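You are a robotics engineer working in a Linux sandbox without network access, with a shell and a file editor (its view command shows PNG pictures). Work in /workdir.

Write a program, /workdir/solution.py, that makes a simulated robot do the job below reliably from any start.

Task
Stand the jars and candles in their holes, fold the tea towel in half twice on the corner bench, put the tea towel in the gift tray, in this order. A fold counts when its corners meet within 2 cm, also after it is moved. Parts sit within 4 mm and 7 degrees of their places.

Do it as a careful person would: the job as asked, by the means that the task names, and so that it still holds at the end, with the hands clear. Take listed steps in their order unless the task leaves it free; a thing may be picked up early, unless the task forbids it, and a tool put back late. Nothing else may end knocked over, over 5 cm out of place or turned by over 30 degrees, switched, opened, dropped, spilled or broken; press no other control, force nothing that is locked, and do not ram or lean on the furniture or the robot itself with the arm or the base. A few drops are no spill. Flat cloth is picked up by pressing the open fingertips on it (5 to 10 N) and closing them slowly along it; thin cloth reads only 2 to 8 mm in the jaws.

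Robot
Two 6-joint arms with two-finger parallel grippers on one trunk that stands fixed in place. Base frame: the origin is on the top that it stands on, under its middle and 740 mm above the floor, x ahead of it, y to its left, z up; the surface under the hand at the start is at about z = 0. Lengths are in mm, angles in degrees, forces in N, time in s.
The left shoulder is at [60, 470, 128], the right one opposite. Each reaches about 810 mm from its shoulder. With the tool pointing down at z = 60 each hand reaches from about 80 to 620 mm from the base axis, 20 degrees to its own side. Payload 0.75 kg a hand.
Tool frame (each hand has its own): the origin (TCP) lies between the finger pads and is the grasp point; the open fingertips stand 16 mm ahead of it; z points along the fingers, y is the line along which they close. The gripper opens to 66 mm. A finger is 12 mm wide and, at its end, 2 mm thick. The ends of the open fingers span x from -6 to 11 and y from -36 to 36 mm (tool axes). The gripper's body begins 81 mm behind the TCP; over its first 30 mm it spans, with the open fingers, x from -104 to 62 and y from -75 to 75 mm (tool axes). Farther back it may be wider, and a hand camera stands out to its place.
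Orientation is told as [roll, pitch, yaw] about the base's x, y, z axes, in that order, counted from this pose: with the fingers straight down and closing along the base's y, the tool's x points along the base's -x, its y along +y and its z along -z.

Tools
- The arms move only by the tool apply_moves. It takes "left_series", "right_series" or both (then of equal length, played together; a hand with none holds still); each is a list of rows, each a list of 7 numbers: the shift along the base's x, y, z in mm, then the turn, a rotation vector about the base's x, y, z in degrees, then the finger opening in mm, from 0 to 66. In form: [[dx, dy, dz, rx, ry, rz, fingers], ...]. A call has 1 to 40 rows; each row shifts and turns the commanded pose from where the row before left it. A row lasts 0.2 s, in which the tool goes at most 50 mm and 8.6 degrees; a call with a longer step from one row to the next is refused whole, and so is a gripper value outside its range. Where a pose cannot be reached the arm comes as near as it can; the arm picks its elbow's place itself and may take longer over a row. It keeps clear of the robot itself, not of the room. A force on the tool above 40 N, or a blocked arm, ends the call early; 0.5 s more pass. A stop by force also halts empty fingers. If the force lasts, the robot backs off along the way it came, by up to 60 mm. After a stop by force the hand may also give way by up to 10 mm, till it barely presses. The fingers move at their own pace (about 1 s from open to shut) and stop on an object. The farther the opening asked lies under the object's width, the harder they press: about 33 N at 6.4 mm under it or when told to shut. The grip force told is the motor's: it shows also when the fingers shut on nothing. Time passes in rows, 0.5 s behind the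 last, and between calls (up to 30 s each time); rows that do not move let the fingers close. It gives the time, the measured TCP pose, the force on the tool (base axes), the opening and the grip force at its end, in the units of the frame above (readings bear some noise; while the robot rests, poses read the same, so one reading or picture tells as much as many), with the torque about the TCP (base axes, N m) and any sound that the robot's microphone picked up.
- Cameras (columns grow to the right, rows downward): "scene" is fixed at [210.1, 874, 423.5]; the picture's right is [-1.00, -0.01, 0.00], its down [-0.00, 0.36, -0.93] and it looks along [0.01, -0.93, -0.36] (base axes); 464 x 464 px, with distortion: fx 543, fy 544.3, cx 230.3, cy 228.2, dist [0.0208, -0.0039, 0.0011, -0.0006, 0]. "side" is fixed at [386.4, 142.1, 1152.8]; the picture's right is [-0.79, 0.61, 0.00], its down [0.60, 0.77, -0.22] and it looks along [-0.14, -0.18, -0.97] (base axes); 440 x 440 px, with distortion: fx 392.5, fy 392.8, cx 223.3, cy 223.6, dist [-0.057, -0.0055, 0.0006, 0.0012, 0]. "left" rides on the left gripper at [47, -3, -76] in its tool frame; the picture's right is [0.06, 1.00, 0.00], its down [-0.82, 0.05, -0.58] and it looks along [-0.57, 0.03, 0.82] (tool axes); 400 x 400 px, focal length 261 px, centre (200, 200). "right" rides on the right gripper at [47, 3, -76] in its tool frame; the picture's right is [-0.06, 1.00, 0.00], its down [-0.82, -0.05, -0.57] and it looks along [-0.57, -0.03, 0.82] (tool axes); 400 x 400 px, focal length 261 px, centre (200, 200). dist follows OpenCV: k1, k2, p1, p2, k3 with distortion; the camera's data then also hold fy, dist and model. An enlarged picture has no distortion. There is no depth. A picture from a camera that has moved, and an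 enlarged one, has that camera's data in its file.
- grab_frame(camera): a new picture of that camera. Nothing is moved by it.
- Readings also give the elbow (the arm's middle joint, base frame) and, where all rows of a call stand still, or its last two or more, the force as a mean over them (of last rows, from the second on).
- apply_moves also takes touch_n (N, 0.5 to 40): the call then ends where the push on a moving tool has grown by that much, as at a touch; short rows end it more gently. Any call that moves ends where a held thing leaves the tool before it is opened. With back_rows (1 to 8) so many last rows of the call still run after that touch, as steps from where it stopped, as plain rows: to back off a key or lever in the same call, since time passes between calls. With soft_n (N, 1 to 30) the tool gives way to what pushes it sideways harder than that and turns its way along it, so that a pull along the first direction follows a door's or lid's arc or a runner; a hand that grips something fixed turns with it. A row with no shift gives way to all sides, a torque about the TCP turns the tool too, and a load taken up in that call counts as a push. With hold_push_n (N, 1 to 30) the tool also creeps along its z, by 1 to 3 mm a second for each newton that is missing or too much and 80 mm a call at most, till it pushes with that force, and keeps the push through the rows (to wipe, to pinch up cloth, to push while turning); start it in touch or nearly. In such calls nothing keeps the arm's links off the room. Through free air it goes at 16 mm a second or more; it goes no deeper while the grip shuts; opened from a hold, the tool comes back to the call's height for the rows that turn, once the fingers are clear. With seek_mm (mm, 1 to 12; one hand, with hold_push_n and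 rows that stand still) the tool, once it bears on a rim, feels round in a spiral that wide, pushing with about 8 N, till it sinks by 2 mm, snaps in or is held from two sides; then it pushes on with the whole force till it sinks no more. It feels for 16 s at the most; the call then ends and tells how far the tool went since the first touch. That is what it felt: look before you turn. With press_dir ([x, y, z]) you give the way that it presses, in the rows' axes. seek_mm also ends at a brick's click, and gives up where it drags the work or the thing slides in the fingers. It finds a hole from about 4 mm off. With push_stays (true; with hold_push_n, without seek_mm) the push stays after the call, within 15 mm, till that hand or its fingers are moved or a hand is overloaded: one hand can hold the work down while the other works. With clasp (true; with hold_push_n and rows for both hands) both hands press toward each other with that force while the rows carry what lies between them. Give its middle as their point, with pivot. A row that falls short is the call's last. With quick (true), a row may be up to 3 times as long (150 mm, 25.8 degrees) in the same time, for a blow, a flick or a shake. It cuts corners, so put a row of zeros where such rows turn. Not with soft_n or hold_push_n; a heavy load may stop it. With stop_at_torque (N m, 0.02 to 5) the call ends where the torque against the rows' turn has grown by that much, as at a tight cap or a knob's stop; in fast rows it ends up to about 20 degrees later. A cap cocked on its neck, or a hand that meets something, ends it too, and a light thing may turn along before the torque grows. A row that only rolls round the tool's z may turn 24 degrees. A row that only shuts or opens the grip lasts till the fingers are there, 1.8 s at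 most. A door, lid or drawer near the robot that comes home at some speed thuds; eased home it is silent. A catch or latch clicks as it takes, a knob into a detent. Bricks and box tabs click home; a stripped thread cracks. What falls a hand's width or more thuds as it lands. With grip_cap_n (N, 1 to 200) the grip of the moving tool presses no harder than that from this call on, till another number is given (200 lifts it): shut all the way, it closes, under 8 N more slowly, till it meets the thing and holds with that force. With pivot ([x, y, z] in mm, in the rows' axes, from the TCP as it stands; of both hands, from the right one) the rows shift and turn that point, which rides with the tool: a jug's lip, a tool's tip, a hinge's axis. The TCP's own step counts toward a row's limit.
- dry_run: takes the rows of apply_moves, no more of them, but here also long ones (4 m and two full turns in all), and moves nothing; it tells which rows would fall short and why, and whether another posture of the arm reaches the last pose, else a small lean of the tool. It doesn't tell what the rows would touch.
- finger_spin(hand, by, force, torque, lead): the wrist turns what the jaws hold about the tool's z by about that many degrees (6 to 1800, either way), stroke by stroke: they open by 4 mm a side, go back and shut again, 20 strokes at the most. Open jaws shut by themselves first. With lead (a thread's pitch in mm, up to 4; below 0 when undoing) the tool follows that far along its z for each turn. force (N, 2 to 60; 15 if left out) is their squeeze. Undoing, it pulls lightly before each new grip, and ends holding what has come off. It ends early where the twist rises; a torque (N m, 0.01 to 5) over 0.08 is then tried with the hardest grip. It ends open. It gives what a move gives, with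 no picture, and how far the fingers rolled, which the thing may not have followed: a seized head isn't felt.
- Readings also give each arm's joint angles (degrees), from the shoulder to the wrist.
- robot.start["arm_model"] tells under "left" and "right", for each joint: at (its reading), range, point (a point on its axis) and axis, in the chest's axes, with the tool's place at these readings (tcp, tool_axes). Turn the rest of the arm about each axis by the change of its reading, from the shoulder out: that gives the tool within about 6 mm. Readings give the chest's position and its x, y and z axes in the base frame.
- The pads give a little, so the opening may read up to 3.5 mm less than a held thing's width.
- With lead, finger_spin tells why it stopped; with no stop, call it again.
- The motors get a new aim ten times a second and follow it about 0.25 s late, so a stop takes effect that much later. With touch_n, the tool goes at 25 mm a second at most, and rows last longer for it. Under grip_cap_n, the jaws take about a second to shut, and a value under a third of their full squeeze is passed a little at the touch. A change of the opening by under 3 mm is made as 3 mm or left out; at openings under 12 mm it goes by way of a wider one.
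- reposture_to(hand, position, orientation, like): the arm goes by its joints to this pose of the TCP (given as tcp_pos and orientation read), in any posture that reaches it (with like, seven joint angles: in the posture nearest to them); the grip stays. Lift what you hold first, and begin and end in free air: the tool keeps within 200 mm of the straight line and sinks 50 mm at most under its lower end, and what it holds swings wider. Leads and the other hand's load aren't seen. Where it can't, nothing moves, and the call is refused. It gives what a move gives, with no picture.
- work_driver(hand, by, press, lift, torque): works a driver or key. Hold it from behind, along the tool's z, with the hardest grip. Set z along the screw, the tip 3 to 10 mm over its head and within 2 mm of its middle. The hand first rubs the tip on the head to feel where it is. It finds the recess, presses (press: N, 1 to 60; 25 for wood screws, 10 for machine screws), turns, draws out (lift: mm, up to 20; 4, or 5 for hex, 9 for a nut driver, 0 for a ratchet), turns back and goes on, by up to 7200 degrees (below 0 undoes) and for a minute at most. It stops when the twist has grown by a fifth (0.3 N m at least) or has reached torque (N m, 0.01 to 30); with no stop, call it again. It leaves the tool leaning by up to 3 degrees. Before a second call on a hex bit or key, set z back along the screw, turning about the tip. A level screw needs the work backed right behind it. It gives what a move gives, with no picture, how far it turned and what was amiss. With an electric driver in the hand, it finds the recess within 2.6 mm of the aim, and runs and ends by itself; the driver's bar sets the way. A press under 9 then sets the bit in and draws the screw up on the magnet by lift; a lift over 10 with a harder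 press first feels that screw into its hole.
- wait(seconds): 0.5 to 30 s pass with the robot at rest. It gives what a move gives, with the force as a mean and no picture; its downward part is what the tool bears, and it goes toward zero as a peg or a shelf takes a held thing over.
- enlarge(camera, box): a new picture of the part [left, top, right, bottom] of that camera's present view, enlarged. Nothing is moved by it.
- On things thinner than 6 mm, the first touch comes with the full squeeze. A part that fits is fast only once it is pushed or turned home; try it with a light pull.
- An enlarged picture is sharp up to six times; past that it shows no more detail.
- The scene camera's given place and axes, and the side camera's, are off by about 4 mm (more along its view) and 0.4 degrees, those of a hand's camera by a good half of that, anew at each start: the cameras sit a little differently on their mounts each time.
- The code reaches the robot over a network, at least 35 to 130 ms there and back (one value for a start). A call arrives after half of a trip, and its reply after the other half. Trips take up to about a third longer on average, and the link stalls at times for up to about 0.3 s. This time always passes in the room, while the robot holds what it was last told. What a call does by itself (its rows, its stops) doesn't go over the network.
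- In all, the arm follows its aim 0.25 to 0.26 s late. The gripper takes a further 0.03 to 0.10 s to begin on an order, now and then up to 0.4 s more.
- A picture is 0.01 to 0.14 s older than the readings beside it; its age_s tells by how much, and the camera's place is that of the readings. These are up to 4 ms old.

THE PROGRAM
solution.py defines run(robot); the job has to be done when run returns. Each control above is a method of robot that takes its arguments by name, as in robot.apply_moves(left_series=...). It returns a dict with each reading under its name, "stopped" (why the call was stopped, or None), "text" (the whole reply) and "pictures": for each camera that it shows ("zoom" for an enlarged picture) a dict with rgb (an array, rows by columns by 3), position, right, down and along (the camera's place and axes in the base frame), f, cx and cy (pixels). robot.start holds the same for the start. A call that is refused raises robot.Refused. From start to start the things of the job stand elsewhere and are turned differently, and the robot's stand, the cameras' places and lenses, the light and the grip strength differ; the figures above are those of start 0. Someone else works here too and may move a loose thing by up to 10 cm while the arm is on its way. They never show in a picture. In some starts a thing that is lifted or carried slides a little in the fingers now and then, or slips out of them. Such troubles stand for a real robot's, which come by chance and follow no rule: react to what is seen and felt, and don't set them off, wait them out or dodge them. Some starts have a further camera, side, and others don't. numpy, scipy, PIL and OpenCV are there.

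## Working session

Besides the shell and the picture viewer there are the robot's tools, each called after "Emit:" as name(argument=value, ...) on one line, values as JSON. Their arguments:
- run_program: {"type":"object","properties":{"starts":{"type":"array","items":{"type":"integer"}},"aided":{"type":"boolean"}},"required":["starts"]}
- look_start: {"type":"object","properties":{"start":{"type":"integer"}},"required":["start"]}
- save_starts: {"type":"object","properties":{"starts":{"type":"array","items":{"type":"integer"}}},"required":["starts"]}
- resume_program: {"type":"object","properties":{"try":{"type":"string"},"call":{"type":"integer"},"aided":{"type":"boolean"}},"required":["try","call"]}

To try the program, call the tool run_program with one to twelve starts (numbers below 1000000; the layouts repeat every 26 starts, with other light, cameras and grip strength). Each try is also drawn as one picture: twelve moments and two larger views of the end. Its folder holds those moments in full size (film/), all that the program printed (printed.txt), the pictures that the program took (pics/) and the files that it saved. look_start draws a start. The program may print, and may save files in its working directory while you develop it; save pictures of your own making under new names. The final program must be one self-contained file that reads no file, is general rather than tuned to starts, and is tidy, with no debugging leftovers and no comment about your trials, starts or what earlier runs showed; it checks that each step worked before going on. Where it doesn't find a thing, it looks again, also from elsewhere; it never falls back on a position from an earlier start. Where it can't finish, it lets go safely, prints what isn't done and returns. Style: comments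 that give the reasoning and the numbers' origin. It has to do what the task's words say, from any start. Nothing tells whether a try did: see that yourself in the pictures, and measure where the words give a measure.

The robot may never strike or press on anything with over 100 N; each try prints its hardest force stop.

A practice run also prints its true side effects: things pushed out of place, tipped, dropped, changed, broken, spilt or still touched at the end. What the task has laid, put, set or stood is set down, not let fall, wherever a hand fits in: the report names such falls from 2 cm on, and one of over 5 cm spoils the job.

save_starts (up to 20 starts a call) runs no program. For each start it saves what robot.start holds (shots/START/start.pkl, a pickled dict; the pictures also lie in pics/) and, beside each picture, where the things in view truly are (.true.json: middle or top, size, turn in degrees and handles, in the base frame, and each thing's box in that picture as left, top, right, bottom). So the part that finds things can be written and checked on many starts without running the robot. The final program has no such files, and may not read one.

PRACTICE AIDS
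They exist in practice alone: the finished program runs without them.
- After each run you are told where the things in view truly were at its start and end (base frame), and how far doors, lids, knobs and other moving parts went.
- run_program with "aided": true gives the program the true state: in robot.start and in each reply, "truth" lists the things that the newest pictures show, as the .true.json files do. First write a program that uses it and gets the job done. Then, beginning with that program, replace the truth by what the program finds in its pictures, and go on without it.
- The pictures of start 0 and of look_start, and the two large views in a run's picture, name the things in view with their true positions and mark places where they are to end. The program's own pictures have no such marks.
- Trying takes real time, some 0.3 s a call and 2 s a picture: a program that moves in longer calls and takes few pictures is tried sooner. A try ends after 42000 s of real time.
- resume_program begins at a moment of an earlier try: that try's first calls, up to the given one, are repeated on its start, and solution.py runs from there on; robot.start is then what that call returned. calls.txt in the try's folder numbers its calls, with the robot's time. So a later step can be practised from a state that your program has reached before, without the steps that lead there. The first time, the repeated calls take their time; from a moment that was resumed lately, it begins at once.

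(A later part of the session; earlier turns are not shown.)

```bash
cd /workdir && cat src/88_stow* src/90_run* && cat exp/base.py
```

```text
# ---------------------------------------------------------------- putting the towel in the tray

class Scoop:
    """The hands' poses for taking the folded towel by the middle of the end that has the creases.

    `edge` is that middle and `angle` points from there along the towel. The right hand keeps its
    lean from first to last, so that the towel hangs square from it."""

    DEPTH, LEAN = 22, 20
    # Along and above `edge`, and the roll. The hem is drawn in over the bay's rim, which bends
    # all layers to trail, so that none tucks under; from then on the towel is kept just taut.
    LAYING = ((265, 255, 0), (265, 200, 0), (225, 178, 0), (185, 165, 0), (150, 153, 0), (112, 130, 10),
              (80, 94, 20), (48, 48, 30), (25, 19, 30))

    def __init__(self, edge, angle):
        self.edge, self.angle = edge, angle

    def left(self, along, inside, height, roll, lean):
        """The left hand that far inside the second fold, which lies 70 mm beside the middle."""
        place = self.edge + along * toward(self.angle) + (70 - inside) * toward(self.angle + 90) + height * UP
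        return {LEFT: tipped(LEFT, place, self.angle, roll, [lean])}

    def right(self, along, height, roll, opening=0):
        """Away from the bench, the roll gives way where the reach asks for that."""
        place = self.edge + along * toward(self.angle) + height * UP
        poses = [tipped(RIGHT, place, self.angle, roll + more, [self.LEAN], opening)
                 for more in ((0, 15, -15, 30, -30) if height > 120 else (0, 10, -10) if height > 30 else (0,))]
        return {RIGHT: max(poses, key=lambda pose: min(joint_margin(RIGHT, *pose), 3))}

    def at_corner(self):
        return self.left(2, 11, 3, 3, 15)

    def raised(self, height=42):
        return self.left(24, 17, height, -15, 35)

    def under(self, along, height=5, opening=66):
        return self.right(along, height, 52, opening)

    def entry(self, along):
        """The right hand near the raised corner, where the gap under the towel is widest."""
        return Scoop(self.edge + 20 * toward(self.angle + 90), self.angle).under(along)

    def lifting(self):
        """Up and over the towel, so that it is hardly dragged."""
        return [self.right(*step) for step in ((32, 22, 46), (42, 36, 40), (58, 68, 35), (75, 100, 30), (75, 165, 25), (50, 255, 15))]

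    def taking(self):
        return [self.at_corner(), self.raised() | self.entry(-12), self.under(self.DEPTH), *self.lifting()]

    def laying(self):
        return [self.right(*step) for step in self.LAYING]

    def leaving(self):
        return [self.right(13, 32, 30), self.right(-10, 90, 20)]


class Packer(Folder):
    """Carries the folded towel into the tray's bay."""

    def bay_scoop(self):
        """The better of the two ways round in which the towel fits the bay."""
        tray = self.eyes.tray
        scoops = [Scoop(tray.to_base(BAY_MIDDLE, 0) - LENGTH / 4 * toward(angle), angle)
                  for angle in (tray.pose[2], tray.pose[2] + 180)]
        return min(scoops, key=lambda scoop: self.site.lack(scoop.laying() + scoop.leaving(), 10))

    def scoop_lack(self, middle, angle):
        """How far the hands fall short of taking up a folded towel that lies so."""
        return self.site.lack(Scoop(middle - LENGTH / 4 * toward(angle + 90), angle + 90).taking(), 50)

    def turn_quarter(self, quarter):
        """Turns the folded towel so that its creases face the robot, where the hands can take it; gives it, or None."""
        poses = [(vec(x, y, 0), angle) for x in range(300, 441, 10) for y in range(-60, 121, 10) for angle in range(-100, -39, 5)]
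        costs = [self.site.crowding(middle, angle, QUARTER_SIZE + 10) + 0.03 * abs(angle + 90) + 0.01 * norm(middle - quarter.middle)
                 for middle, angle in poses]
        # The cloth lags behind the fingers' turn by some 10 degrees.
        goal = cheapest(poses, costs, lambda pose: max(self.scoop_lack(pose[0], pose[1] + off) for off in (0, 12)))
        handles = {hand: SIDE[hand] * vec(-35, 70, 0) for hand in HANDS}
        for _ in range(3):
            if not quarter or self.scoop_lack(quarter.middle, quarter.angle) < 3:
                return quarter
            start = quarter.middle, quarter.angle
            quarter = self.measure_quarter(*(goal if self.slide_to(QUARTER_SIZE, start, goal, handles) else start))
        return None

    def take_quarter(self, quarter):
        """Takes all four layers in the right hand; gives the scoop.

        A finger only pushes a flat crease ahead of it. So the left hand first raises the corner
        at which all layers are one, and the finger goes in below."""
        body, scoop = self.body, Scoop(quarter.crease, quarter.angle + 90)
        self.sweep(scoop.at_corner(), 40, toward(scoop.angle))
        self.carry([scoop.raised()], speed=80)
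        body.travel(scoop.under(-25, 50), opening=66, height=100)
        self.come_down(scoop.entry(-12))
        self.carry([scoop.entry(scoop.DEPTH), scoop.under(scoop.DEPTH)], speed=60)
        self.carry([scoop.under(scoop.DEPTH, 8) | scoop.raised(30)], speed=60, rest=0)
        for opening in (53, 40, 30, 20, 12, 0):
            self.carry([scoop.under(scoop.DEPTH, 8, opening)], opening=opening, rest=0)
        body.fingers([RIGHT], [0, 0])
        # Four layers read 3 mm or more, the upper two alone 2.5 mm or less.
        if body.arm[RIGHT].opening < 2.75:
            self.carry([scoop.under(scoop.DEPTH, 8, 30)], opening=30)
            self.carry([scoop.under(-20, 8, 30), scoop.under(-30, 70, 30)], speed=60)
            self.carry([scoop.left(16, 11, 10, 3, 15)], speed=60)
            raise Slip
        body.fingers([LEFT], [24])
        self.carry([scoop.left(24, -10, 90, -15, 35)], speed=100)
        body.park([LEFT])
        return scoop

    def lay_in_bay(self, scoop):
        body, bay = self.body, self.bay_scoop()
        self.carry(scoop.lifting(), speed=100)
        steps = bay.laying()
        if body.travel(steps[0], speed=140, rest=4):
            raise Slip
        self.carry(steps[1:], speed=90)
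        body.fingers([RIGHT], [24])
        self.carry(bay.leaving(), speed=60)
        return self.measure_in_bay()

    def measure_in_bay(self):
        return self.measure_quarter(self.eyes.tray.to_base(BAY_MIDDLE, 0), self.bay_scoop().angle - 90, RIGHT, 12.0)

    def stow(self, quarter):
        """Puts the towel in the bay, as long as it lies neatly folded on the bench; gives it as it lies there, or None."""
        for _ in range(4):
            quarter = quarter and quarter.neat and self.turn_quarter(quarter)
            if not (quarter and quarter.neat):
                break
            locate_tray(self.body, self.eyes)
            try:
                return self.lay_in_bay(self.take_quarter(quarter))
            except Slip:
                self.set_down()
                quarter = self.measure_quarter(quarter.middle, quarter.angle)
        return None

    def fold_and_stow(self):
        """Folds the towel and puts it in the bay; whatever spoils a fold, it is spread out anew."""
        for attempt in range(5):
            try:
                if stowed := self.stow(self.fold_again(self.fold_once(strict=attempt < 2))):
                    return stowed
            except Slip:
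                self.set_down()
        raise Trouble("the tea towel cannot be folded neatly")


# ---------------------------------------------------------------- the job

class Job:
    """The job's steps."""

    def __init__(self, robot):
        self.body = Body(robot)
        self.eyes = Eyes(self.body)
        self.towel = Packer(self.body, self.eyes)
        self.goods = Goods(self.body, self.eyes, self.towel.site)
        self.tray_home = None

    def make_room(self):
        """Finds tray, board and parts; draws the tray aside, for room to fold in, and the towel off the tray."""
        body, eyes, towel, site = self.body, self.eyes, self.towel, self.towel.site
        survey_arms(body, eyes)
        picture = self.goods.view(*BOARD_VIEWS[0])
        site.notice(picture)
        site.loose_parts = standing_parts(picture)
        towel.choose_lane()
        self.tray_home = eyes.tray.pose.copy()
        # Turning the towel after its first fold takes a gap of some 420 mm between board and tray.
        draw_tray_aside(body, eyes, min(-200, site.board_edge - 420))
        cloth = towel.clear_tray()
        self.goods.choose_handover(lambda points: np.minimum(towel.room(points), cloth.distance(points)))

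    def tidy_up(self):
        """Draws the tray back to where it stood, and sees that all is still in it."""
        pull_tray(self.body, self.eyes, lambda tray: norm((tray.pose - self.tray_home)[:2]))
        self.goods.stand_all()
        self.towel.measure_in_bay()
        self.body.park()

    def let_go_safely(self):
        """Lowers whatever the hands hold till it bears on something, and takes them out of the way."""
        body = self.body
        for hand, arm in body.arm.items():
            if arm.asked_opening == 0 and arm.opening > 12:
                body.move(hand, on_bench(arm.place), touch_n=8)
        self.towel.set_down()
        body.park()


def run(robot):
    job = Job(robot)
    steps = [("make room on the bench", job.make_room),
             ("stand the jars and candles in their holes", job.goods.stand_all),
             ("fold the tea towel twice and put it in the tray", job.towel.fold_and_stow),
             ("put the tray back and check it", job.tidy_up)]
    try:
        while steps:
            steps[0][1]()
            steps.pop(0)
    except (Trouble, Slip, robot.Refused) as trouble:
        print(f"Stopped: {trouble}. Not done: {'; '.join(name for name, _ in steps)}.")
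        try:
            job.let_go_safely()
        except (Trouble, robot.Refused) as further:
            print(f"The hands could not be taken out of the way: {further}.")
def startno(): return int(os.getcwd().split('start')[-1])
def setup(robot,cal=None):
    global S,b,e,L,R
    S=Spy(robot); b=Body(S); L,R=b.arm[LEFT],b.arm[RIGHT]
    if cal is None:
        e=Eyes(b); survey_arms(b,e); save_cal(); return
    st=pickle.load(open('/workdir/shots/0/start.pkl','rb'))
    e=Eyes.__new__(Eyes); e.body,e.robot=b,S; e.survey=Survey(b); _f=type('F',(),{'start':st}); e.room=Eyes(Body(_f)).room
    e.mount,e.tint,e.survey.covariance,tp,terms=pickle.load(open(f'/workdir/runs/{cal}_start{startno()}/cal.pkl','rb'))[:5]
    e.survey.tray=Tray(tp); S.start=dict(S.start); S.start['pictures']={h:st['pictures'][h] for h in HANDS}
    for h in HANDS: b.arm[h].bias.terms=terms[h]
    save_cal()
def save_cal():
    pickle.dump((e.mount,e.tint,e.survey.covariance,e.tray.pose,{h:b.arm[h].bias.terms for h in HANDS}),open(f'cal.pkl','wb'))
def keep(pic):
    pickle.dump(dict(hand=pic.hand,lens=(pic.lens.place,pic.lens.axes,pic.lens.focal,pic.lens.centre),tool=pic.tool,opening=b.arm[pic.hand].opening,tint=pic.tint,truth=S.truth),open(f'k{S.np:03d}.pkl','wb')); pic.n=S.np; return pic
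_look=Eyes.look
Eyes.look=lambda self,*a,**k: keep(_look(self,*a,**k))
def note(*a):
    with open('notes.txt','a') as f: print(f'#{S.n} t{S.clock:.0f}',*a,file=f)
def truth_line():
    try: C=S.corners()
    except Exception: return ''
    return ' '.join('(%d,%d,%d)'%tuple(c) for c in C)+' gaps '+str([int(norm(C[i]-C[j])) for i,j in((0,1),(3,2),(0,3),(1,2),(0,2),(1,3))])
_clook=ClothHands.look
def clook(self,*a,**k):
    c=_clook(self,*a,**k); note('LOOK',[p.n for p in c.pictures],truth_line()); return c
ClothHands.look=clook
def short(v):
    if isinstance(v,dict): return '{'+', '.join(f'{str(k)[0]}:{short(x)}' for k,x in v.items())+'}'
    if isinstance(v,(list,tuple)): return '['+short(v[0])+('..' if len(v)>2 else ',')+short(v[-1])+']' if len(v)>1 else '['+''.join(map(short,v))+']'
    if isinstance(v,np.ndarray): return '' if v.ndim>1 else '('+','.join('%.0f'%x for x in v)+')' if v.ndim else '%.1f'%v
    if isinstance(v,float): return '%.1f'%v
    if isinstance(v,Corner): return f'C{v.side}{short(v.at(0))}L{v.length:.0f}'
    if isinstance(v,Half): return 'Half'+short(v.middle)+'a%.0f n%d miss%.0f off%.1f c%.0f/%.0f'%(v.top.angle,len(v.top.own),v.miss,v.offset,v.crease[1],v.crease[-1])
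    if isinstance(v,Part): return v.kind+short(v.middle)+('L%.0f'%heading(v.axis) if v.lying else '')
    if isinstance(v,Layer): return f'Layer{short(v.origin)}a{v.angle:.1f}n{len(v.own)}s{v.shear:.1f}'
    return str(v) if isinstance(v,(int,str,bool,np.bool_,type(None))) else type(v).__name__
def spy(cls,*names):
    for name in names:
        def make(f,name=name):
            def g(self,*a,**k):
                r=f(self,*a,**k); note(name,*map(short,a),'->',short(r),'open',L.opening,R.opening); return r
            return g
        setattr(cls,name,make(getattr(cls,name)))
_apply=Body.apply
def apply_(self,*a,**k):
    r=_apply(self,*a,**k)
    if r and 'as was asked' not in r: note('STOP',r[:90])
    if 'out of reach' in self.reply['text']: note('REACH',[l for l in self.reply['text'].split('\n') if 'out of reach' in l][0][:5],[l for l in self.reply['text'].split('\n') if 'out of reach' in l][0].split('(',1)[-1][:70])
    return r
Body.apply=apply_
_mh=Folder.measure_half
def mh(self,*a):
    r=_mh(self,*a); note('HALF',[S.np],short(r),truth_line()); return r
Folder.measure_half=mh
spy(Goods,'stand_up','wick_up','inspect')
spy(Packer,'take_quarter'); spy(Folder,'stretch','fold_across','fold_over'); spy(Spreader,'hang_out','widen','pull_apart','shake_out','open_ear'); spy(ClothHands,'set_down')
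_ss=ClothHands.shifts_seen
def ss(self,*a):
    r=_ss(self,*a); note('sight',[S.np],'->',short(r),'open',truth_line()); return r
ClothHands.shifts_seen=ss
_fl=Spreader.flat_layers
def fl(self,c):
    y=_fl(self,c)
    if y: note('FLAT',short(y),'up' if y[LEFT].face_up(c) else 'down','ears',[int(v.ear) for v in y.values()]); keep_site()
    return y
Spreader.flat_layers=fl
def slip_init(self,*a):
    import traceback; note('SLIP',[f.name for f in traceback.extract_stack()[-5:-1] if f.name not in('g',)],L.opening,R.opening)
Slip.__init__=slip_init
_mq=Folder.measure_quarter
def mq(self,*a):
    r=_mq(self,*a); note('QUARTER',[S.np],r and (short(r.middle),int(r.angle),int(r.width),int(r.length),float(round(r.fill,2))),truth_line()); return r
Folder.measure_quarter=mq
_bw=Site.best_ways
def bw(self,*a):
    r=_bw(self,*a)
    if r[1]>0.5: note('SHORT',list(a[0]),'%.0f'%r[1],[(int(joint_margin(h,*p[0])),int(min(self.room(h,q,a[1]) for q in p))) for h,p in r[0].items()])
    return r
Site.best_ways=bw
def keep_site(): save_cal(); pickle.dump(t.site.from_board,open('site.pkl','wb'))
def begin(robot,cal):
    global t,g
    setup(robot,cal); t=Packer(b,e); g=Goods(b,e,t.site)
    t.site.from_board=pickle.load(open(f'/workdir/runs/{cal}_start{startno()}/site.pkl','rb')); t.site.board=t.site.from_board<0; t.choose_lane(); keep_site()
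_ji=Job.__init__
def ji(self,robot):
    global b,e,t,g,L,R
    _ji(self,robot); b,e,t,g=self.body,self.eyes,self.towel,self.goods; L,R=b.arm[LEFT],b.arm[RIGHT]
Job.__init__=ji
_mr=Job.make_room
def mr(self): _mr(self); note('ROOM',self.tray_home,e.tray.pose,'board %d gap %d'%(t.site.board_edge,t.lane_gap)); keep_site()
Job.make_room=mr
_fs=Packer.fold_and_stow
def fs(self): note('PARTS DONE'); keep_site(); return _fs(self)
Packer.fold_and_stow=fs
def trouble_init(self,*a): Exception.__init__(self,*a); note('TROUBLE',*a)
Trouble.__init__=trouble_init
real_run=run
def whole(robot,parts=True):
    global S
    S=Spy(robot)
    if not parts: Goods.stand_all=lambda self:None
    real_run(S); note('END')
```

```bash
cd /workdir && cat src/80_spread*
```

```text
# ---------------------------------------------------------------- handling cloth

# A grip sits this far inside a long edge, on the stripe.
GRIP_INSET = 21.0
# This opening gathers the top layer alone.
PINCH = 44


def tipped(hand, place, angle, roll=0.0, leans=range(15, 75, 3), opening=0, side=None):
    """The fingertips at `place`, closing along `angle` and tipped that way by `roll`.

    They lean to the right of it (`side` 1, as suits the left hand) or to the left by the first of
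    `leans` that is within reach. With an `opening`, the place is that of the lower fingertip."""
    def leaning(lean):
        axes = turn(-roll * toward(angle + 90)) @ tool_axes(angle - 90 * (side or SIDE[hand]), lean)
        return tip_at(place + np.sign(opening * axes[2, 1]) * (opening / 2 + 1) * axes[:, 1], axes)

    return max(map(leaning, leans), key=lambda pose: min(joint_margin(hand, *pose), 2))


class ClothHands:
    """Looks at the towel, and presses, drags, pinches and carries it."""

    def __init__(self, body, eyes):
        self.body, self.eyes, self.site = body, eyes, Site(eyes)
        self.lane_middle, self.lane_angle, self.lane_gap = vec(320, 30, 0), 0.0, 0.0
        self.has_hung = False
        self.chance = np.random.default_rng(0)

    def tip(self, hand):
        place, axes = self.body.arm[hand].pose
        return place + axes @ TIP

    def in_lane(self, along, across, height=0.0):
        return self.lane_middle + turn_z(self.lane_angle) @ vec(along, across, height)

    def look(self, height=2.0):
        """The whole towel, seen by both hands from above the lane, or from elsewhere if need be."""
        pictures = []
        for x, y in ((0, 0), (70, 0), (0, 130), (0, -130), (-70, 0), (0, -280)):
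            middle = self.lane_middle + [x, y, 0]
            self.body.travel({hand: looking_at(hand, middle + [-60, 130 * SIDE[hand], 380],
                                               middle + [80, 50 * SIDE[hand], 0], 180 - 15 * SIDE[hand])
                              for hand in HANDS}, opening=66)
            pictures += [self.eyes.look(hand) for hand in HANDS]
            for picture in pictures[-2:]:
                self.site.notice(picture)
            cloth = Cloth(pictures, height)
            if cloth.whole:
                return Cloth(pictures + [self.eyes.look(hand, cloth.rim[::20], 50) for hand in HANDS], height)
        raise Trouble("the tea towel is not to be seen")

    def look_over(self, hand, points):
        """An enlarged picture of these points from above."""
        middle = np.mean(points, axis=0)
        poses = [looking_at(hand, middle + back * toward(heading(SHOULDER[hand] - middle)) + height * UP, middle, facing)
                 for facing in range(0, 360, 15) for back, height in ((30, 330), (50, 390), (110, 400))]
        pose = max(poses, key=lambda pose: 20 * min(joint_margin(hand, *pose) - 3, 0) + 40 * -pose[1][2, 2]
                   + min(self.eyes.room_in_view(hand, pose, points), 25) - 0.05 * abs(joints(hand, *pose)[5]))
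        self.body.travel({hand: pose, OTHER[hand]: parked(OTHER[hand])}, opening=66)
        return self.eyes.look(hand, points, 15)

    def views(self):
        return {hand: Cloth([self.eyes.look(hand)], 3.0) for hand in HANDS}

    def shifts_seen(self, views, layers, places, within):
        """How far each hand sees the towel lie beside its layer, at its place; None where it cannot tell."""
        return {hand: layers[hand].shift_at(places[hand], views[hand].trees(), within) for hand in HANDS}

    def sight(self, poses, layers, places):
        """The shifts as seen from these poses close above the towel.

        From the height of an overview the two hands disagree by up to 10 mm."""
        self.body.travel(poses, opening=66, height=120)
        shifts = self.shifts_seen(self.views(), layers, places, 16)
        if any(shift is None for shift in shifts.values()):
            raise Slip
        return shifts

    def touch_down(self, poses, opening, push, rows=3):
        """Sets the fingertips on the cloth from above, in one steady descent so that both bear."""
        body = self.body
        for hand in HANDS:
            if hand not in poses and body.arm[hand].place[2] > 100 and abs(body.arm[hand].place[1]) < 300:
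                body.park([hand])
        body.travel({hand: lifted(pose, 50) for hand, pose in poses.items()}, opening=opening, height=120)
        body.follow({hand: [lifted(pose, 16)] for hand, pose in poses.items()}, speed=100)
        body.follow({hand: [lifted(pose, -1)] for hand, pose in poses.items()}, speed=40, bearing=True)
        body.fingers(poses, [opening] * rows, hold_push_n=push)

    def come_down(self, poses):
        """Brings the hands exactly to these poses just above the bench."""
        self.carry([{hand: lifted(pose, 14) for hand, pose in poses.items()}])
        self.body.settle(poses, speed=60)

    def lift_off(self, hands, by=50):
        # A push leaves the command some 20 mm below the fingertips.
        self.body.shift({hand: (by + 20) * UP for hand in hands}, rows=4)

    def glide(self, paths, step=14.0, **options):
        """Shifts and turns the commands as they stand, level, by the steps between the given poses."""
        rows = {hand: [] for hand in paths}
        for k in range(1, len(next(iter(paths.values())))):
            moves = {hand: vec(on_bench(path[k][0] - path[k - 1][0]), rotvec(path[k][1] @ path[k - 1][1].T))
                     for hand, path in paths.items()}
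            count = int(max(max(norm(move[:3]) / step, norm(move[3:]) / 6) for move in moves.values())) + 1
            for hand, move in moves.items():
                rows[hand] += [vec(move / count, self.body.arm[hand].asked_opening).tolist()] * count
        return self.body.apply(rows, **options)

    def press_on(self, tracks, push):
        """Presses shut fingertips on the first of each hand's places; gives poses for them all, or None."""
        ways = {hand: [(0.5 * lean + 0.1 * abs(wrap(yaw - heading(track[0] - SHOULDER[hand]))),
                        [tip_at(place, tool_axes(yaw, lean)) for place in track])
                       for yaw in range(0, 360, 30) for lean in (0, 15, 30)] for hand, track in tracks.items()}
        paths, short = self.site.best_ways(ways, 0)
        if short > 4:
            return None
        self.touch_down({hand: path[0] for hand, path in paths.items()}, 0, push, rows=2)
        return paths

    def drag(self, tracks, push=3):
        """Draws the cloth along each hand's list of places; says whether they were within reach."""
        if paths := self.press_on(tracks, push):
            self.glide(paths, hold_push_n=push)
            self.lift_off(paths)
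        return bool(paths)

    def pinch(self, poses, push):
        """Gathers a ridge of cloth in each hand; steps of 4 mm make the jaws shut evenly."""
        self.touch_down(poses, PINCH, push)
        if self.body.fingers(poses, [*range(PINCH - 4, 11, -4), 0], hold_push_n=push):
            self.body.fingers(poses, [0, 0])

    def empty(self, hands):
        """Those of the hands that hold no cloth: a doubled layer reads 2 mm or more."""
        return [hand for hand in hands if self.body.arm[hand].opening < 1.3]

    def take_up(self, ways, again=2):
        """Pinches the cloth in the best of these ways and lifts it a little; gives the poses, or None.

        A pinch comes up empty where only one fingertip bears, so it is tried again, tilted either way."""
        paths, short = self.site.best_ways(ways, PINCH)
        if short > 4:
            return None
        poses = {hand: path[0] for hand, path in paths.items()}
        self.pinch(poses, 8)
        for tilt in (0.8, -0.8)[:again]:
            if empty := self.empty(poses):
                self.let_go(empty)
                self.pinch({hand: (poses[hand][0], poses[hand][1] @ turn([tilt, 0, 0])) for hand in empty}, 10)
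        if self.empty(poses):
            self.let_go(list(poses))
            return None
        self.lift_off(poses, 30)
        return poses

    def let_go(self, hands):
        self.body.fingers(hands, [PINCH])
        self.lift_off(hands)

    @staticmethod
    def edge_grips(edge, inward):
        """Ways to pinch up a ridge that ends at this place of a long edge: best on the stripe."""
        return [(abs(lean - 12) + 3 * deeper, [tip_at(edge + (GRIP_INSET + deeper) * inward, tool_axes(heading(inward), lean))])
                for lean in range(-12, 46, 6) for deeper in (0, 7, 14, 21)]

    @staticmethod
    def held_span(hand, pose, edge):
        """How far beside the towel's middle line a hand has to stay for the ridge to be just taut."""
        return SIDE[hand] * (WIDTH / 2 + 1 - norm(on_bench(pose[0] + pose[1] @ TIP - edge)))

    def facing_poses(self, middle, angle, spans, roll=0.0):
        """Both hands facing each other about `middle`, leaning in as little as their reach allows.

        `spans` gives each fingertip's place along and across `angle`; `roll` tips the fingers along it."""
        return {hand: tipped(hand, middle + turn_z(angle) @ vec(spans[hand], 0), angle, roll) for hand in HANDS}

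    def holding(self):
        return [hand for hand in HANDS if self.body.arm[hand].asked_opening == 0 and not self.empty([hand])]

    def carry(self, steps, **options):
        """Takes the hands through these sets of poses; raises Slip unless they arrive with what they held."""
        holding = [] if "opening" in options else self.holding()
        stopped = self.body.follow({hand: [poses[hand] for poses in steps] for hand in steps[0]}, **options)
        if holding and (stopped or self.empty(holding)
                        or any(norm(self.body.arm[hand].place - pose[0]) > 30 for hand, pose in steps[-1].items())):
            raise Slip

    def set_down(self):
        """Lets go of the towel; if it hangs from a hand, that lays it along the lane first."""
        arms, holding = self.body.arm, self.holding()
        if holding and (middle := np.mean([self.tip(hand) for hand in holding], axis=0))[2] > 60:
            if len(holding) < 2:
                self.body.park([OTHER[holding[0]]], opening=66)
            ways = [self.in_lane(-100, 0, middle[2]) - middle, self.in_lane(100, 0, 15) - middle]
            self.body.follow({hand: [within_reach(hand, arms[hand].place + way, arms[hand].axes) for way in ways]
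                              for hand in holding}, speed=120)
        self.let_go([hand for hand in HANDS if hand in holding or self.tip(hand)[2] < 100] or HANDS)


# ---------------------------------------------------------------- spreading the towel out

def end_pairs(corners, outward):
    """Pairs of open corners that belong to one end, the left hand's first; the best toward `outward` first."""
    pairs = []
    for one, other in product(corners, corners):
        way, between = unit(one.way() + other.way()), other.at(0) - one.at(0)
        if (one.side > other.side and one.way() @ other.way() > 0.4 and abs(between @ way) < 90
                and 40 < between @ np.cross(UP, way) < WIDTH and one.merit + other.merit > 110):
            pairs.append((one, other) if between[1] < 0 else (other, one))
    return sorted(pairs, key=lambda pair: -sum(corner.merit + corner.at(0) @ outward for corner in pair))


class Spreader(ClothHands):
    """Draws the heap apart till one end lies open, hangs the towel from that end and lays it out.

    Where they can, the fingers press on a single layer: a fold that is pressed stays as a kink."""

    def room(self, points):
        """How far places on the bench lie from anything that a fingertip could strike."""
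        return np.min([self.site.gap(points)] + [np.linalg.norm((points - part.foot)[..., :2], axis=-1) - 25
                                                 for part in self.site.loose_parts], axis=0)

    def press_spot(self, cloth, corners, direction):
        """The free spot farthest toward `direction`: at an open corner, or else on a stripe, or else any."""
        def merit(corner):
            # A square fold looks like a corner, but has no opposite one that is of the same hand.
            opposite = any(other.side == corner.side and norm(other.at(0) - corner.at(0)) > 170 for other in corners)
            return corner.at(16) @ direction + 20 * opposite + 0.08 * corner.at(0)[0]

        outermost = (cloth.rim @ direction).max()
        outer = [corner for corner in corners
                 if corner.square and corner.at(0) @ direction > outermost - 50 and self.room(corner.at(16)) > 22]
        if outer:
            return max(outer, key=merit).at(16, 1)
        inside = distance_to(~cloth.mask) > 10
        spots = raised(cloth.plan.xy[inside], 0)
        return spots[(spots @ direction + 30 * cloth.stripes()[inside] + 20 * np.minimum(self.room(spots) - 28, 0)).argmax()]

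    def track(self, start, goal):
        """A way for a fingertip from `start` to `goal` that bends round what is in between."""
        points, ways = np.linspace(start, goal, 13), np.array([toward(angle) for angle in range(0, 360, 20)])
        for _ in range(60):
            points[1:-1] += (points[:-2] + points[2:] - 2 * points[1:-1]) / 4
            for point in points[1:]:
                if (lack := 36 - self.room(point)) > 0:
                    point += lack * ways[self.room(point + 5 * ways).argmax()]
        return list(points)

    def far_left(self):
        """Where the heap's left corner is to go: the far left corner of the lane, or a free spot near it."""
        spots = np.array([self.in_lane(along, across) for along in range(170, 50, -10) for across in range(110, 0, -5)])
        return spots[(np.linalg.norm(spots - spots[0], axis=1) + 5 * np.maximum(36 - self.room(spots), 0)).argmin()]

    def pull_apart(self, cloth, corners):
        """Pulls the heap's two ends apart along a diagonal of the lane, to 390 of their 430 mm.

        While the right end lies on the tray, the left one goes first, which thins the heap out."""
        axis = unit(cloth.farthest_from(cloth.middle) - cloth.middle)
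        axis = axis * np.sign(axis @ toward(50)) if cloth.span > 280 else toward(90)
        spots = {hand: self.press_spot(cloth, corners, SIDE[hand] * axis) for hand in HANDS}
        tail = norm(cloth.rim[(cloth.rim @ axis).argmin()] - spots[RIGHT])
        goal = self.far_left()
        left = {LEFT: self.track(spots[LEFT], goal)}
        right = {RIGHT: self.track(spots[RIGHT], goal - (390 - max(tail - 25, 0)) * toward(self.lane_angle + 27))}
        return self.first_drag([left | right, left, right] if tail < 50 or cloth.span > 280 else [left, left | right])

    def first_drag(self, choices):
        """Makes the first of these drags that is within reach and long enough to change something."""
        return any(self.drag(tracks) for tracks in choices if max(norm(way[-1] - way[0]) for way in tracks.values()) > 35)

    def widen(self, pair):
        """Draws the longer stripe of an end away from the shorter one, which comes free by that."""
        short, long = sorted(pair, key=lambda corner: corner.length)
        spot, out = long.at(20 if long.square else max(80, long.start + 20), 1), -long.side * np.cross(UP, long.way())
        goal = spot + (205 - (spot - short.at(20)) @ out) * out
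        hands = sorted(HANDS, key=lambda hand: norm(goal - SHOULDER[hand]))
        return any(self.drag({hand: self.track(spot, goal)}) for hand in hands)

    def hang_out(self, pair):
        """Hangs the towel from a ridge near one end, so that it falls open, and lays it along the lane.

        Says whether it got hold of it."""
        grips, edges, ways = {}, {}, {}
        for hand, corner in zip(HANDS, pair):
            grips[hand] = max(min(corner.length - 25, 75.0), corner.start + 20, 30.0)
            edges[hand] = corner.at(grips[hand], -STRIPE_INSET)
            ways[hand] = self.edge_grips(edges[hand], corner.side * np.cross(UP, corner.way(grips[hand])))
        if not (poses := self.take_up(ways)):
            return False
        grip = np.mean(list(grips.values()))
        spans = {hand: (grip - grips[hand], self.held_span(hand, poses[hand], edges[hand])) for hand in HANDS}
        hang, first, last = LENGTH - grip, -210, 190 - np.ptp(list(grips.values())) / 2
        pose = lambda along, height: self.facing_poses(self.in_lane(along, 0, height), self.lane_angle, spans)
        self.carry([pose(0, 0.7 * hang), pose(first, hang + 25)], speed=140, rest=4)
        # The hands go farther than the towel is long, so that its hem trails and does not tuck under.
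        self.carry([pose(first + share * (last - first), 4 + height * hang)
                    for share, height in ((0, 0.98), (0.2, 0.88), (0.45, 0.6), (0.75, 0.27), (1, 0.02))], speed=120)
        self.let_go(HANDS)
        self.has_hung = True
        return True

    def shake_out(self, cloth, corners):
        """Hangs the towel from one spot at its rim and lays it down anew along the lane's diagonal."""
        for angle in self.chance.permutation(range(0, 360, 45)):
            spot = self.press_spot(cloth, corners, toward(angle))
            inward = unit(cloth.middle - spot)
            ways = [(lean, [tip_at(spot + 20 * inward, tool_axes(heading(inward) + side, lean))])
                    for side in (90, -90) for lean in (0, 15, 30)]
            if self.take_up({LEFT: ways}):
                start, goal = self.in_lane(-150, -50), self.far_left()
                self.carry([{LEFT: tipped(LEFT, place, heading(place - SHOULDER[LEFT]) + 90)}
                            for place in (self.in_lane(0, 0, 300), start + 430 * UP, goal + 10 * UP)], speed=140)
                self.let_go([LEFT])
                return True
        return False

    def flat_side(self, hand, pictures):
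        """The towel as this hand sees it, counted from its near end, if the hand's side of it lies flat.

        The far end may be folded over, as long as that leaves the middle free for a pinch."""
        cloth, side = Cloth([picture for picture in pictures if picture.hand == hand]), SIDE[hand]
        found = top_layer(cloth, toward(self.lane_angle))
        if found is None or len(found.own) < 6 or abs(wrap(found.angle - self.lane_angle)) > 18:
            return None
        # A wavy hem may keep the first column of trees from being found.
        for layer in (found, found.counted_from(TREE_COLUMNS[0] - TREE_COLUMNS[1])):
            ends = [cloth.reach(layer.at(20, side * v), -layer.u) - 20 for v in (32, 100)]
            length = 230 + cloth.reach(layer.at(230, side * 100), layer.u)
            us = np.arange(20, 221, 5)
            hem = cloth.at(cloth.mask, layer.at(us, side * (WIDTH / 2 - 8)))
            stripe = cloth.at(grow(cloth.red, 2), layer.at(us, side * (WIDTH / 2 - STRIPE_INSET)))
            if (np.abs(ends).max() < 11 and length > 290 and min(hem.mean(), stripe.mean()) > 0.88
                    and TREE_COLUMNS[2] <= layer.own[:, 0].max() <= TREE_COLUMNS[-1]):
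                layer.ear = 25 * np.sqrt(2) - cloth.reach(layer.at(25, side * (WIDTH / 2 - 25)), unit(side * layer.v - layer.u))
                return layer
        return None

    def flat_layers(self, cloth):
        """The flat towel as each hand sees it, or None."""
        layers = {hand: self.flat_side(hand, cloth.pictures) for hand in HANDS}
        return layers if all(layers.values()) else None

    def open_ear(self, hand, layer):
        """Takes this hand's near corner, which is turned up, by its tip and bends it the other way.

        Merely pressed flat, it would spring up again. Says whether there was a tip to take."""
        side, body = SIDE[hand], self.body
        corner, inward = on_bench(layer.at(0, side * WIDTH / 2)), unit(layer.u - side * layer.v)
        # A dog-ear stands on a line 14 mm in from the corner. The tip is carried in over the towel,
        # pointing backward, so that the cloth leaves the jaws in a sharp bend.
        steps = ((14, 50, 0), (14, 7, 0), (40, 50, 20), (100, 65, 50), (155, 30, 50), (100, 65, 50), (35, 45, 50), (8, 18, 50))
        ways = [(abs(lean), [tipped(hand, corner + along * inward + height * UP, heading(inward), roll, [lean], 0, facing)
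                             for along, height, roll in steps]) for lean in range(-20, 21, 10) for facing in (1, -1)]
        paths, short = self.site.best_ways({hand: ways}, 44)
        if short > 4:
            return False
        above, grip, *bend = paths[hand]
        body.travel({hand: above, OTHER[hand]: parked(OTHER[hand])}, opening=PINCH, height=100)
        body.settle({hand: grip}, speed=60)
        body.fingers([hand], [0, 0])
        if held := body.arm[hand].opening > 0.6:
            body.follow({hand: bend}, speed=80)
        body.fingers([hand], [24])
        body.move(hand, body.arm[hand].place + 60 * UP - 15 * inward)
        return held

    def choose_lane(self):
        self.lane_middle, self.lane_angle, self.lane_gap = self.site.lane()

    def survey(self):
        cloth = self.look()
        self.choose_lane()
        return cloth

    def clear_tray(self):
        """Draws the towel off the tray's holes if it lies on or near them; gives it as last seen."""
        for _ in range(5):
            cloth = self.survey()
            holes = np.array([self.eyes.tray.to_base(at, 0) for _, at in HOLES])
            if cloth.distance(holes).min() > 42:
                return cloth
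            corners = open_corners(cloth)
            nearest_hole = holes[cloth.distance(holes).argmin()]
            if not self.first_drag([
                    {LEFT: self.track(self.press_spot(cloth, corners, toward(90)), self.far_left())},
                    {RIGHT: self.track(self.press_spot(cloth, corners, unit(nearest_hole - cloth.middle)), self.in_lane(0, 10))}]):
                self.shake_out(cloth, corners)
        raise Trouble("the tea towel cannot be taken off the tray")

    def spread(self):
        """Works on the towel till it lies flat in the lane, face up; gives its layers.

        A corner that the heap has bent under would stay so in the folds. Hung from its near end,
        the towel turns over, end for end; that corner then stands up and can be mended."""
        far_end_bent, widened, pulls, mends = False, False, 0, 0
        for rounds_left in range(16, 0, -1):
            cloth = self.survey()
            layers = self.flat_layers(cloth)
            face_down = layers and not layers[LEFT].face_up(cloth)
            if face_down:
                hand = max(HANDS, key=lambda hand: layers[hand].ear)
                mends += 1
                if layers[hand].ear > 9 and mends < 4 and self.open_ear(hand, layers[hand]):
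                    continue
            elif layers and (rounds_left < 7 or not far_end_bent and all(layer.ear < 18 for layer in layers.values())):
                return layers
            # The end by which the towel has hung lies at the far side, folded over.
            corners, outward = open_corners(cloth), toward(0) * (-0.3 if self.has_hung else 0.05)
            pairs = end_pairs(corners, outward) if cloth.span > 290 else []
            narrow = pairs and norm(pairs[0][0].at(40) - pairs[0][1].at(40)) < 150
            if widened := narrow and not widened and self.widen(pairs[0]):
                pulls = 0
            elif hung := next(filter(self.hang_out, pairs[:2]), None):
                far_end_bent, pulls, mends = not face_down and not all(corner.square for corner in hung), 0, 0
            elif pulls < 3 and self.pull_apart(cloth, corners):
                pulls += 1
            else:
                pulls = 0
                self.shake_out(cloth, corners)
        raise Trouble("the tea towel cannot be spread out")
```

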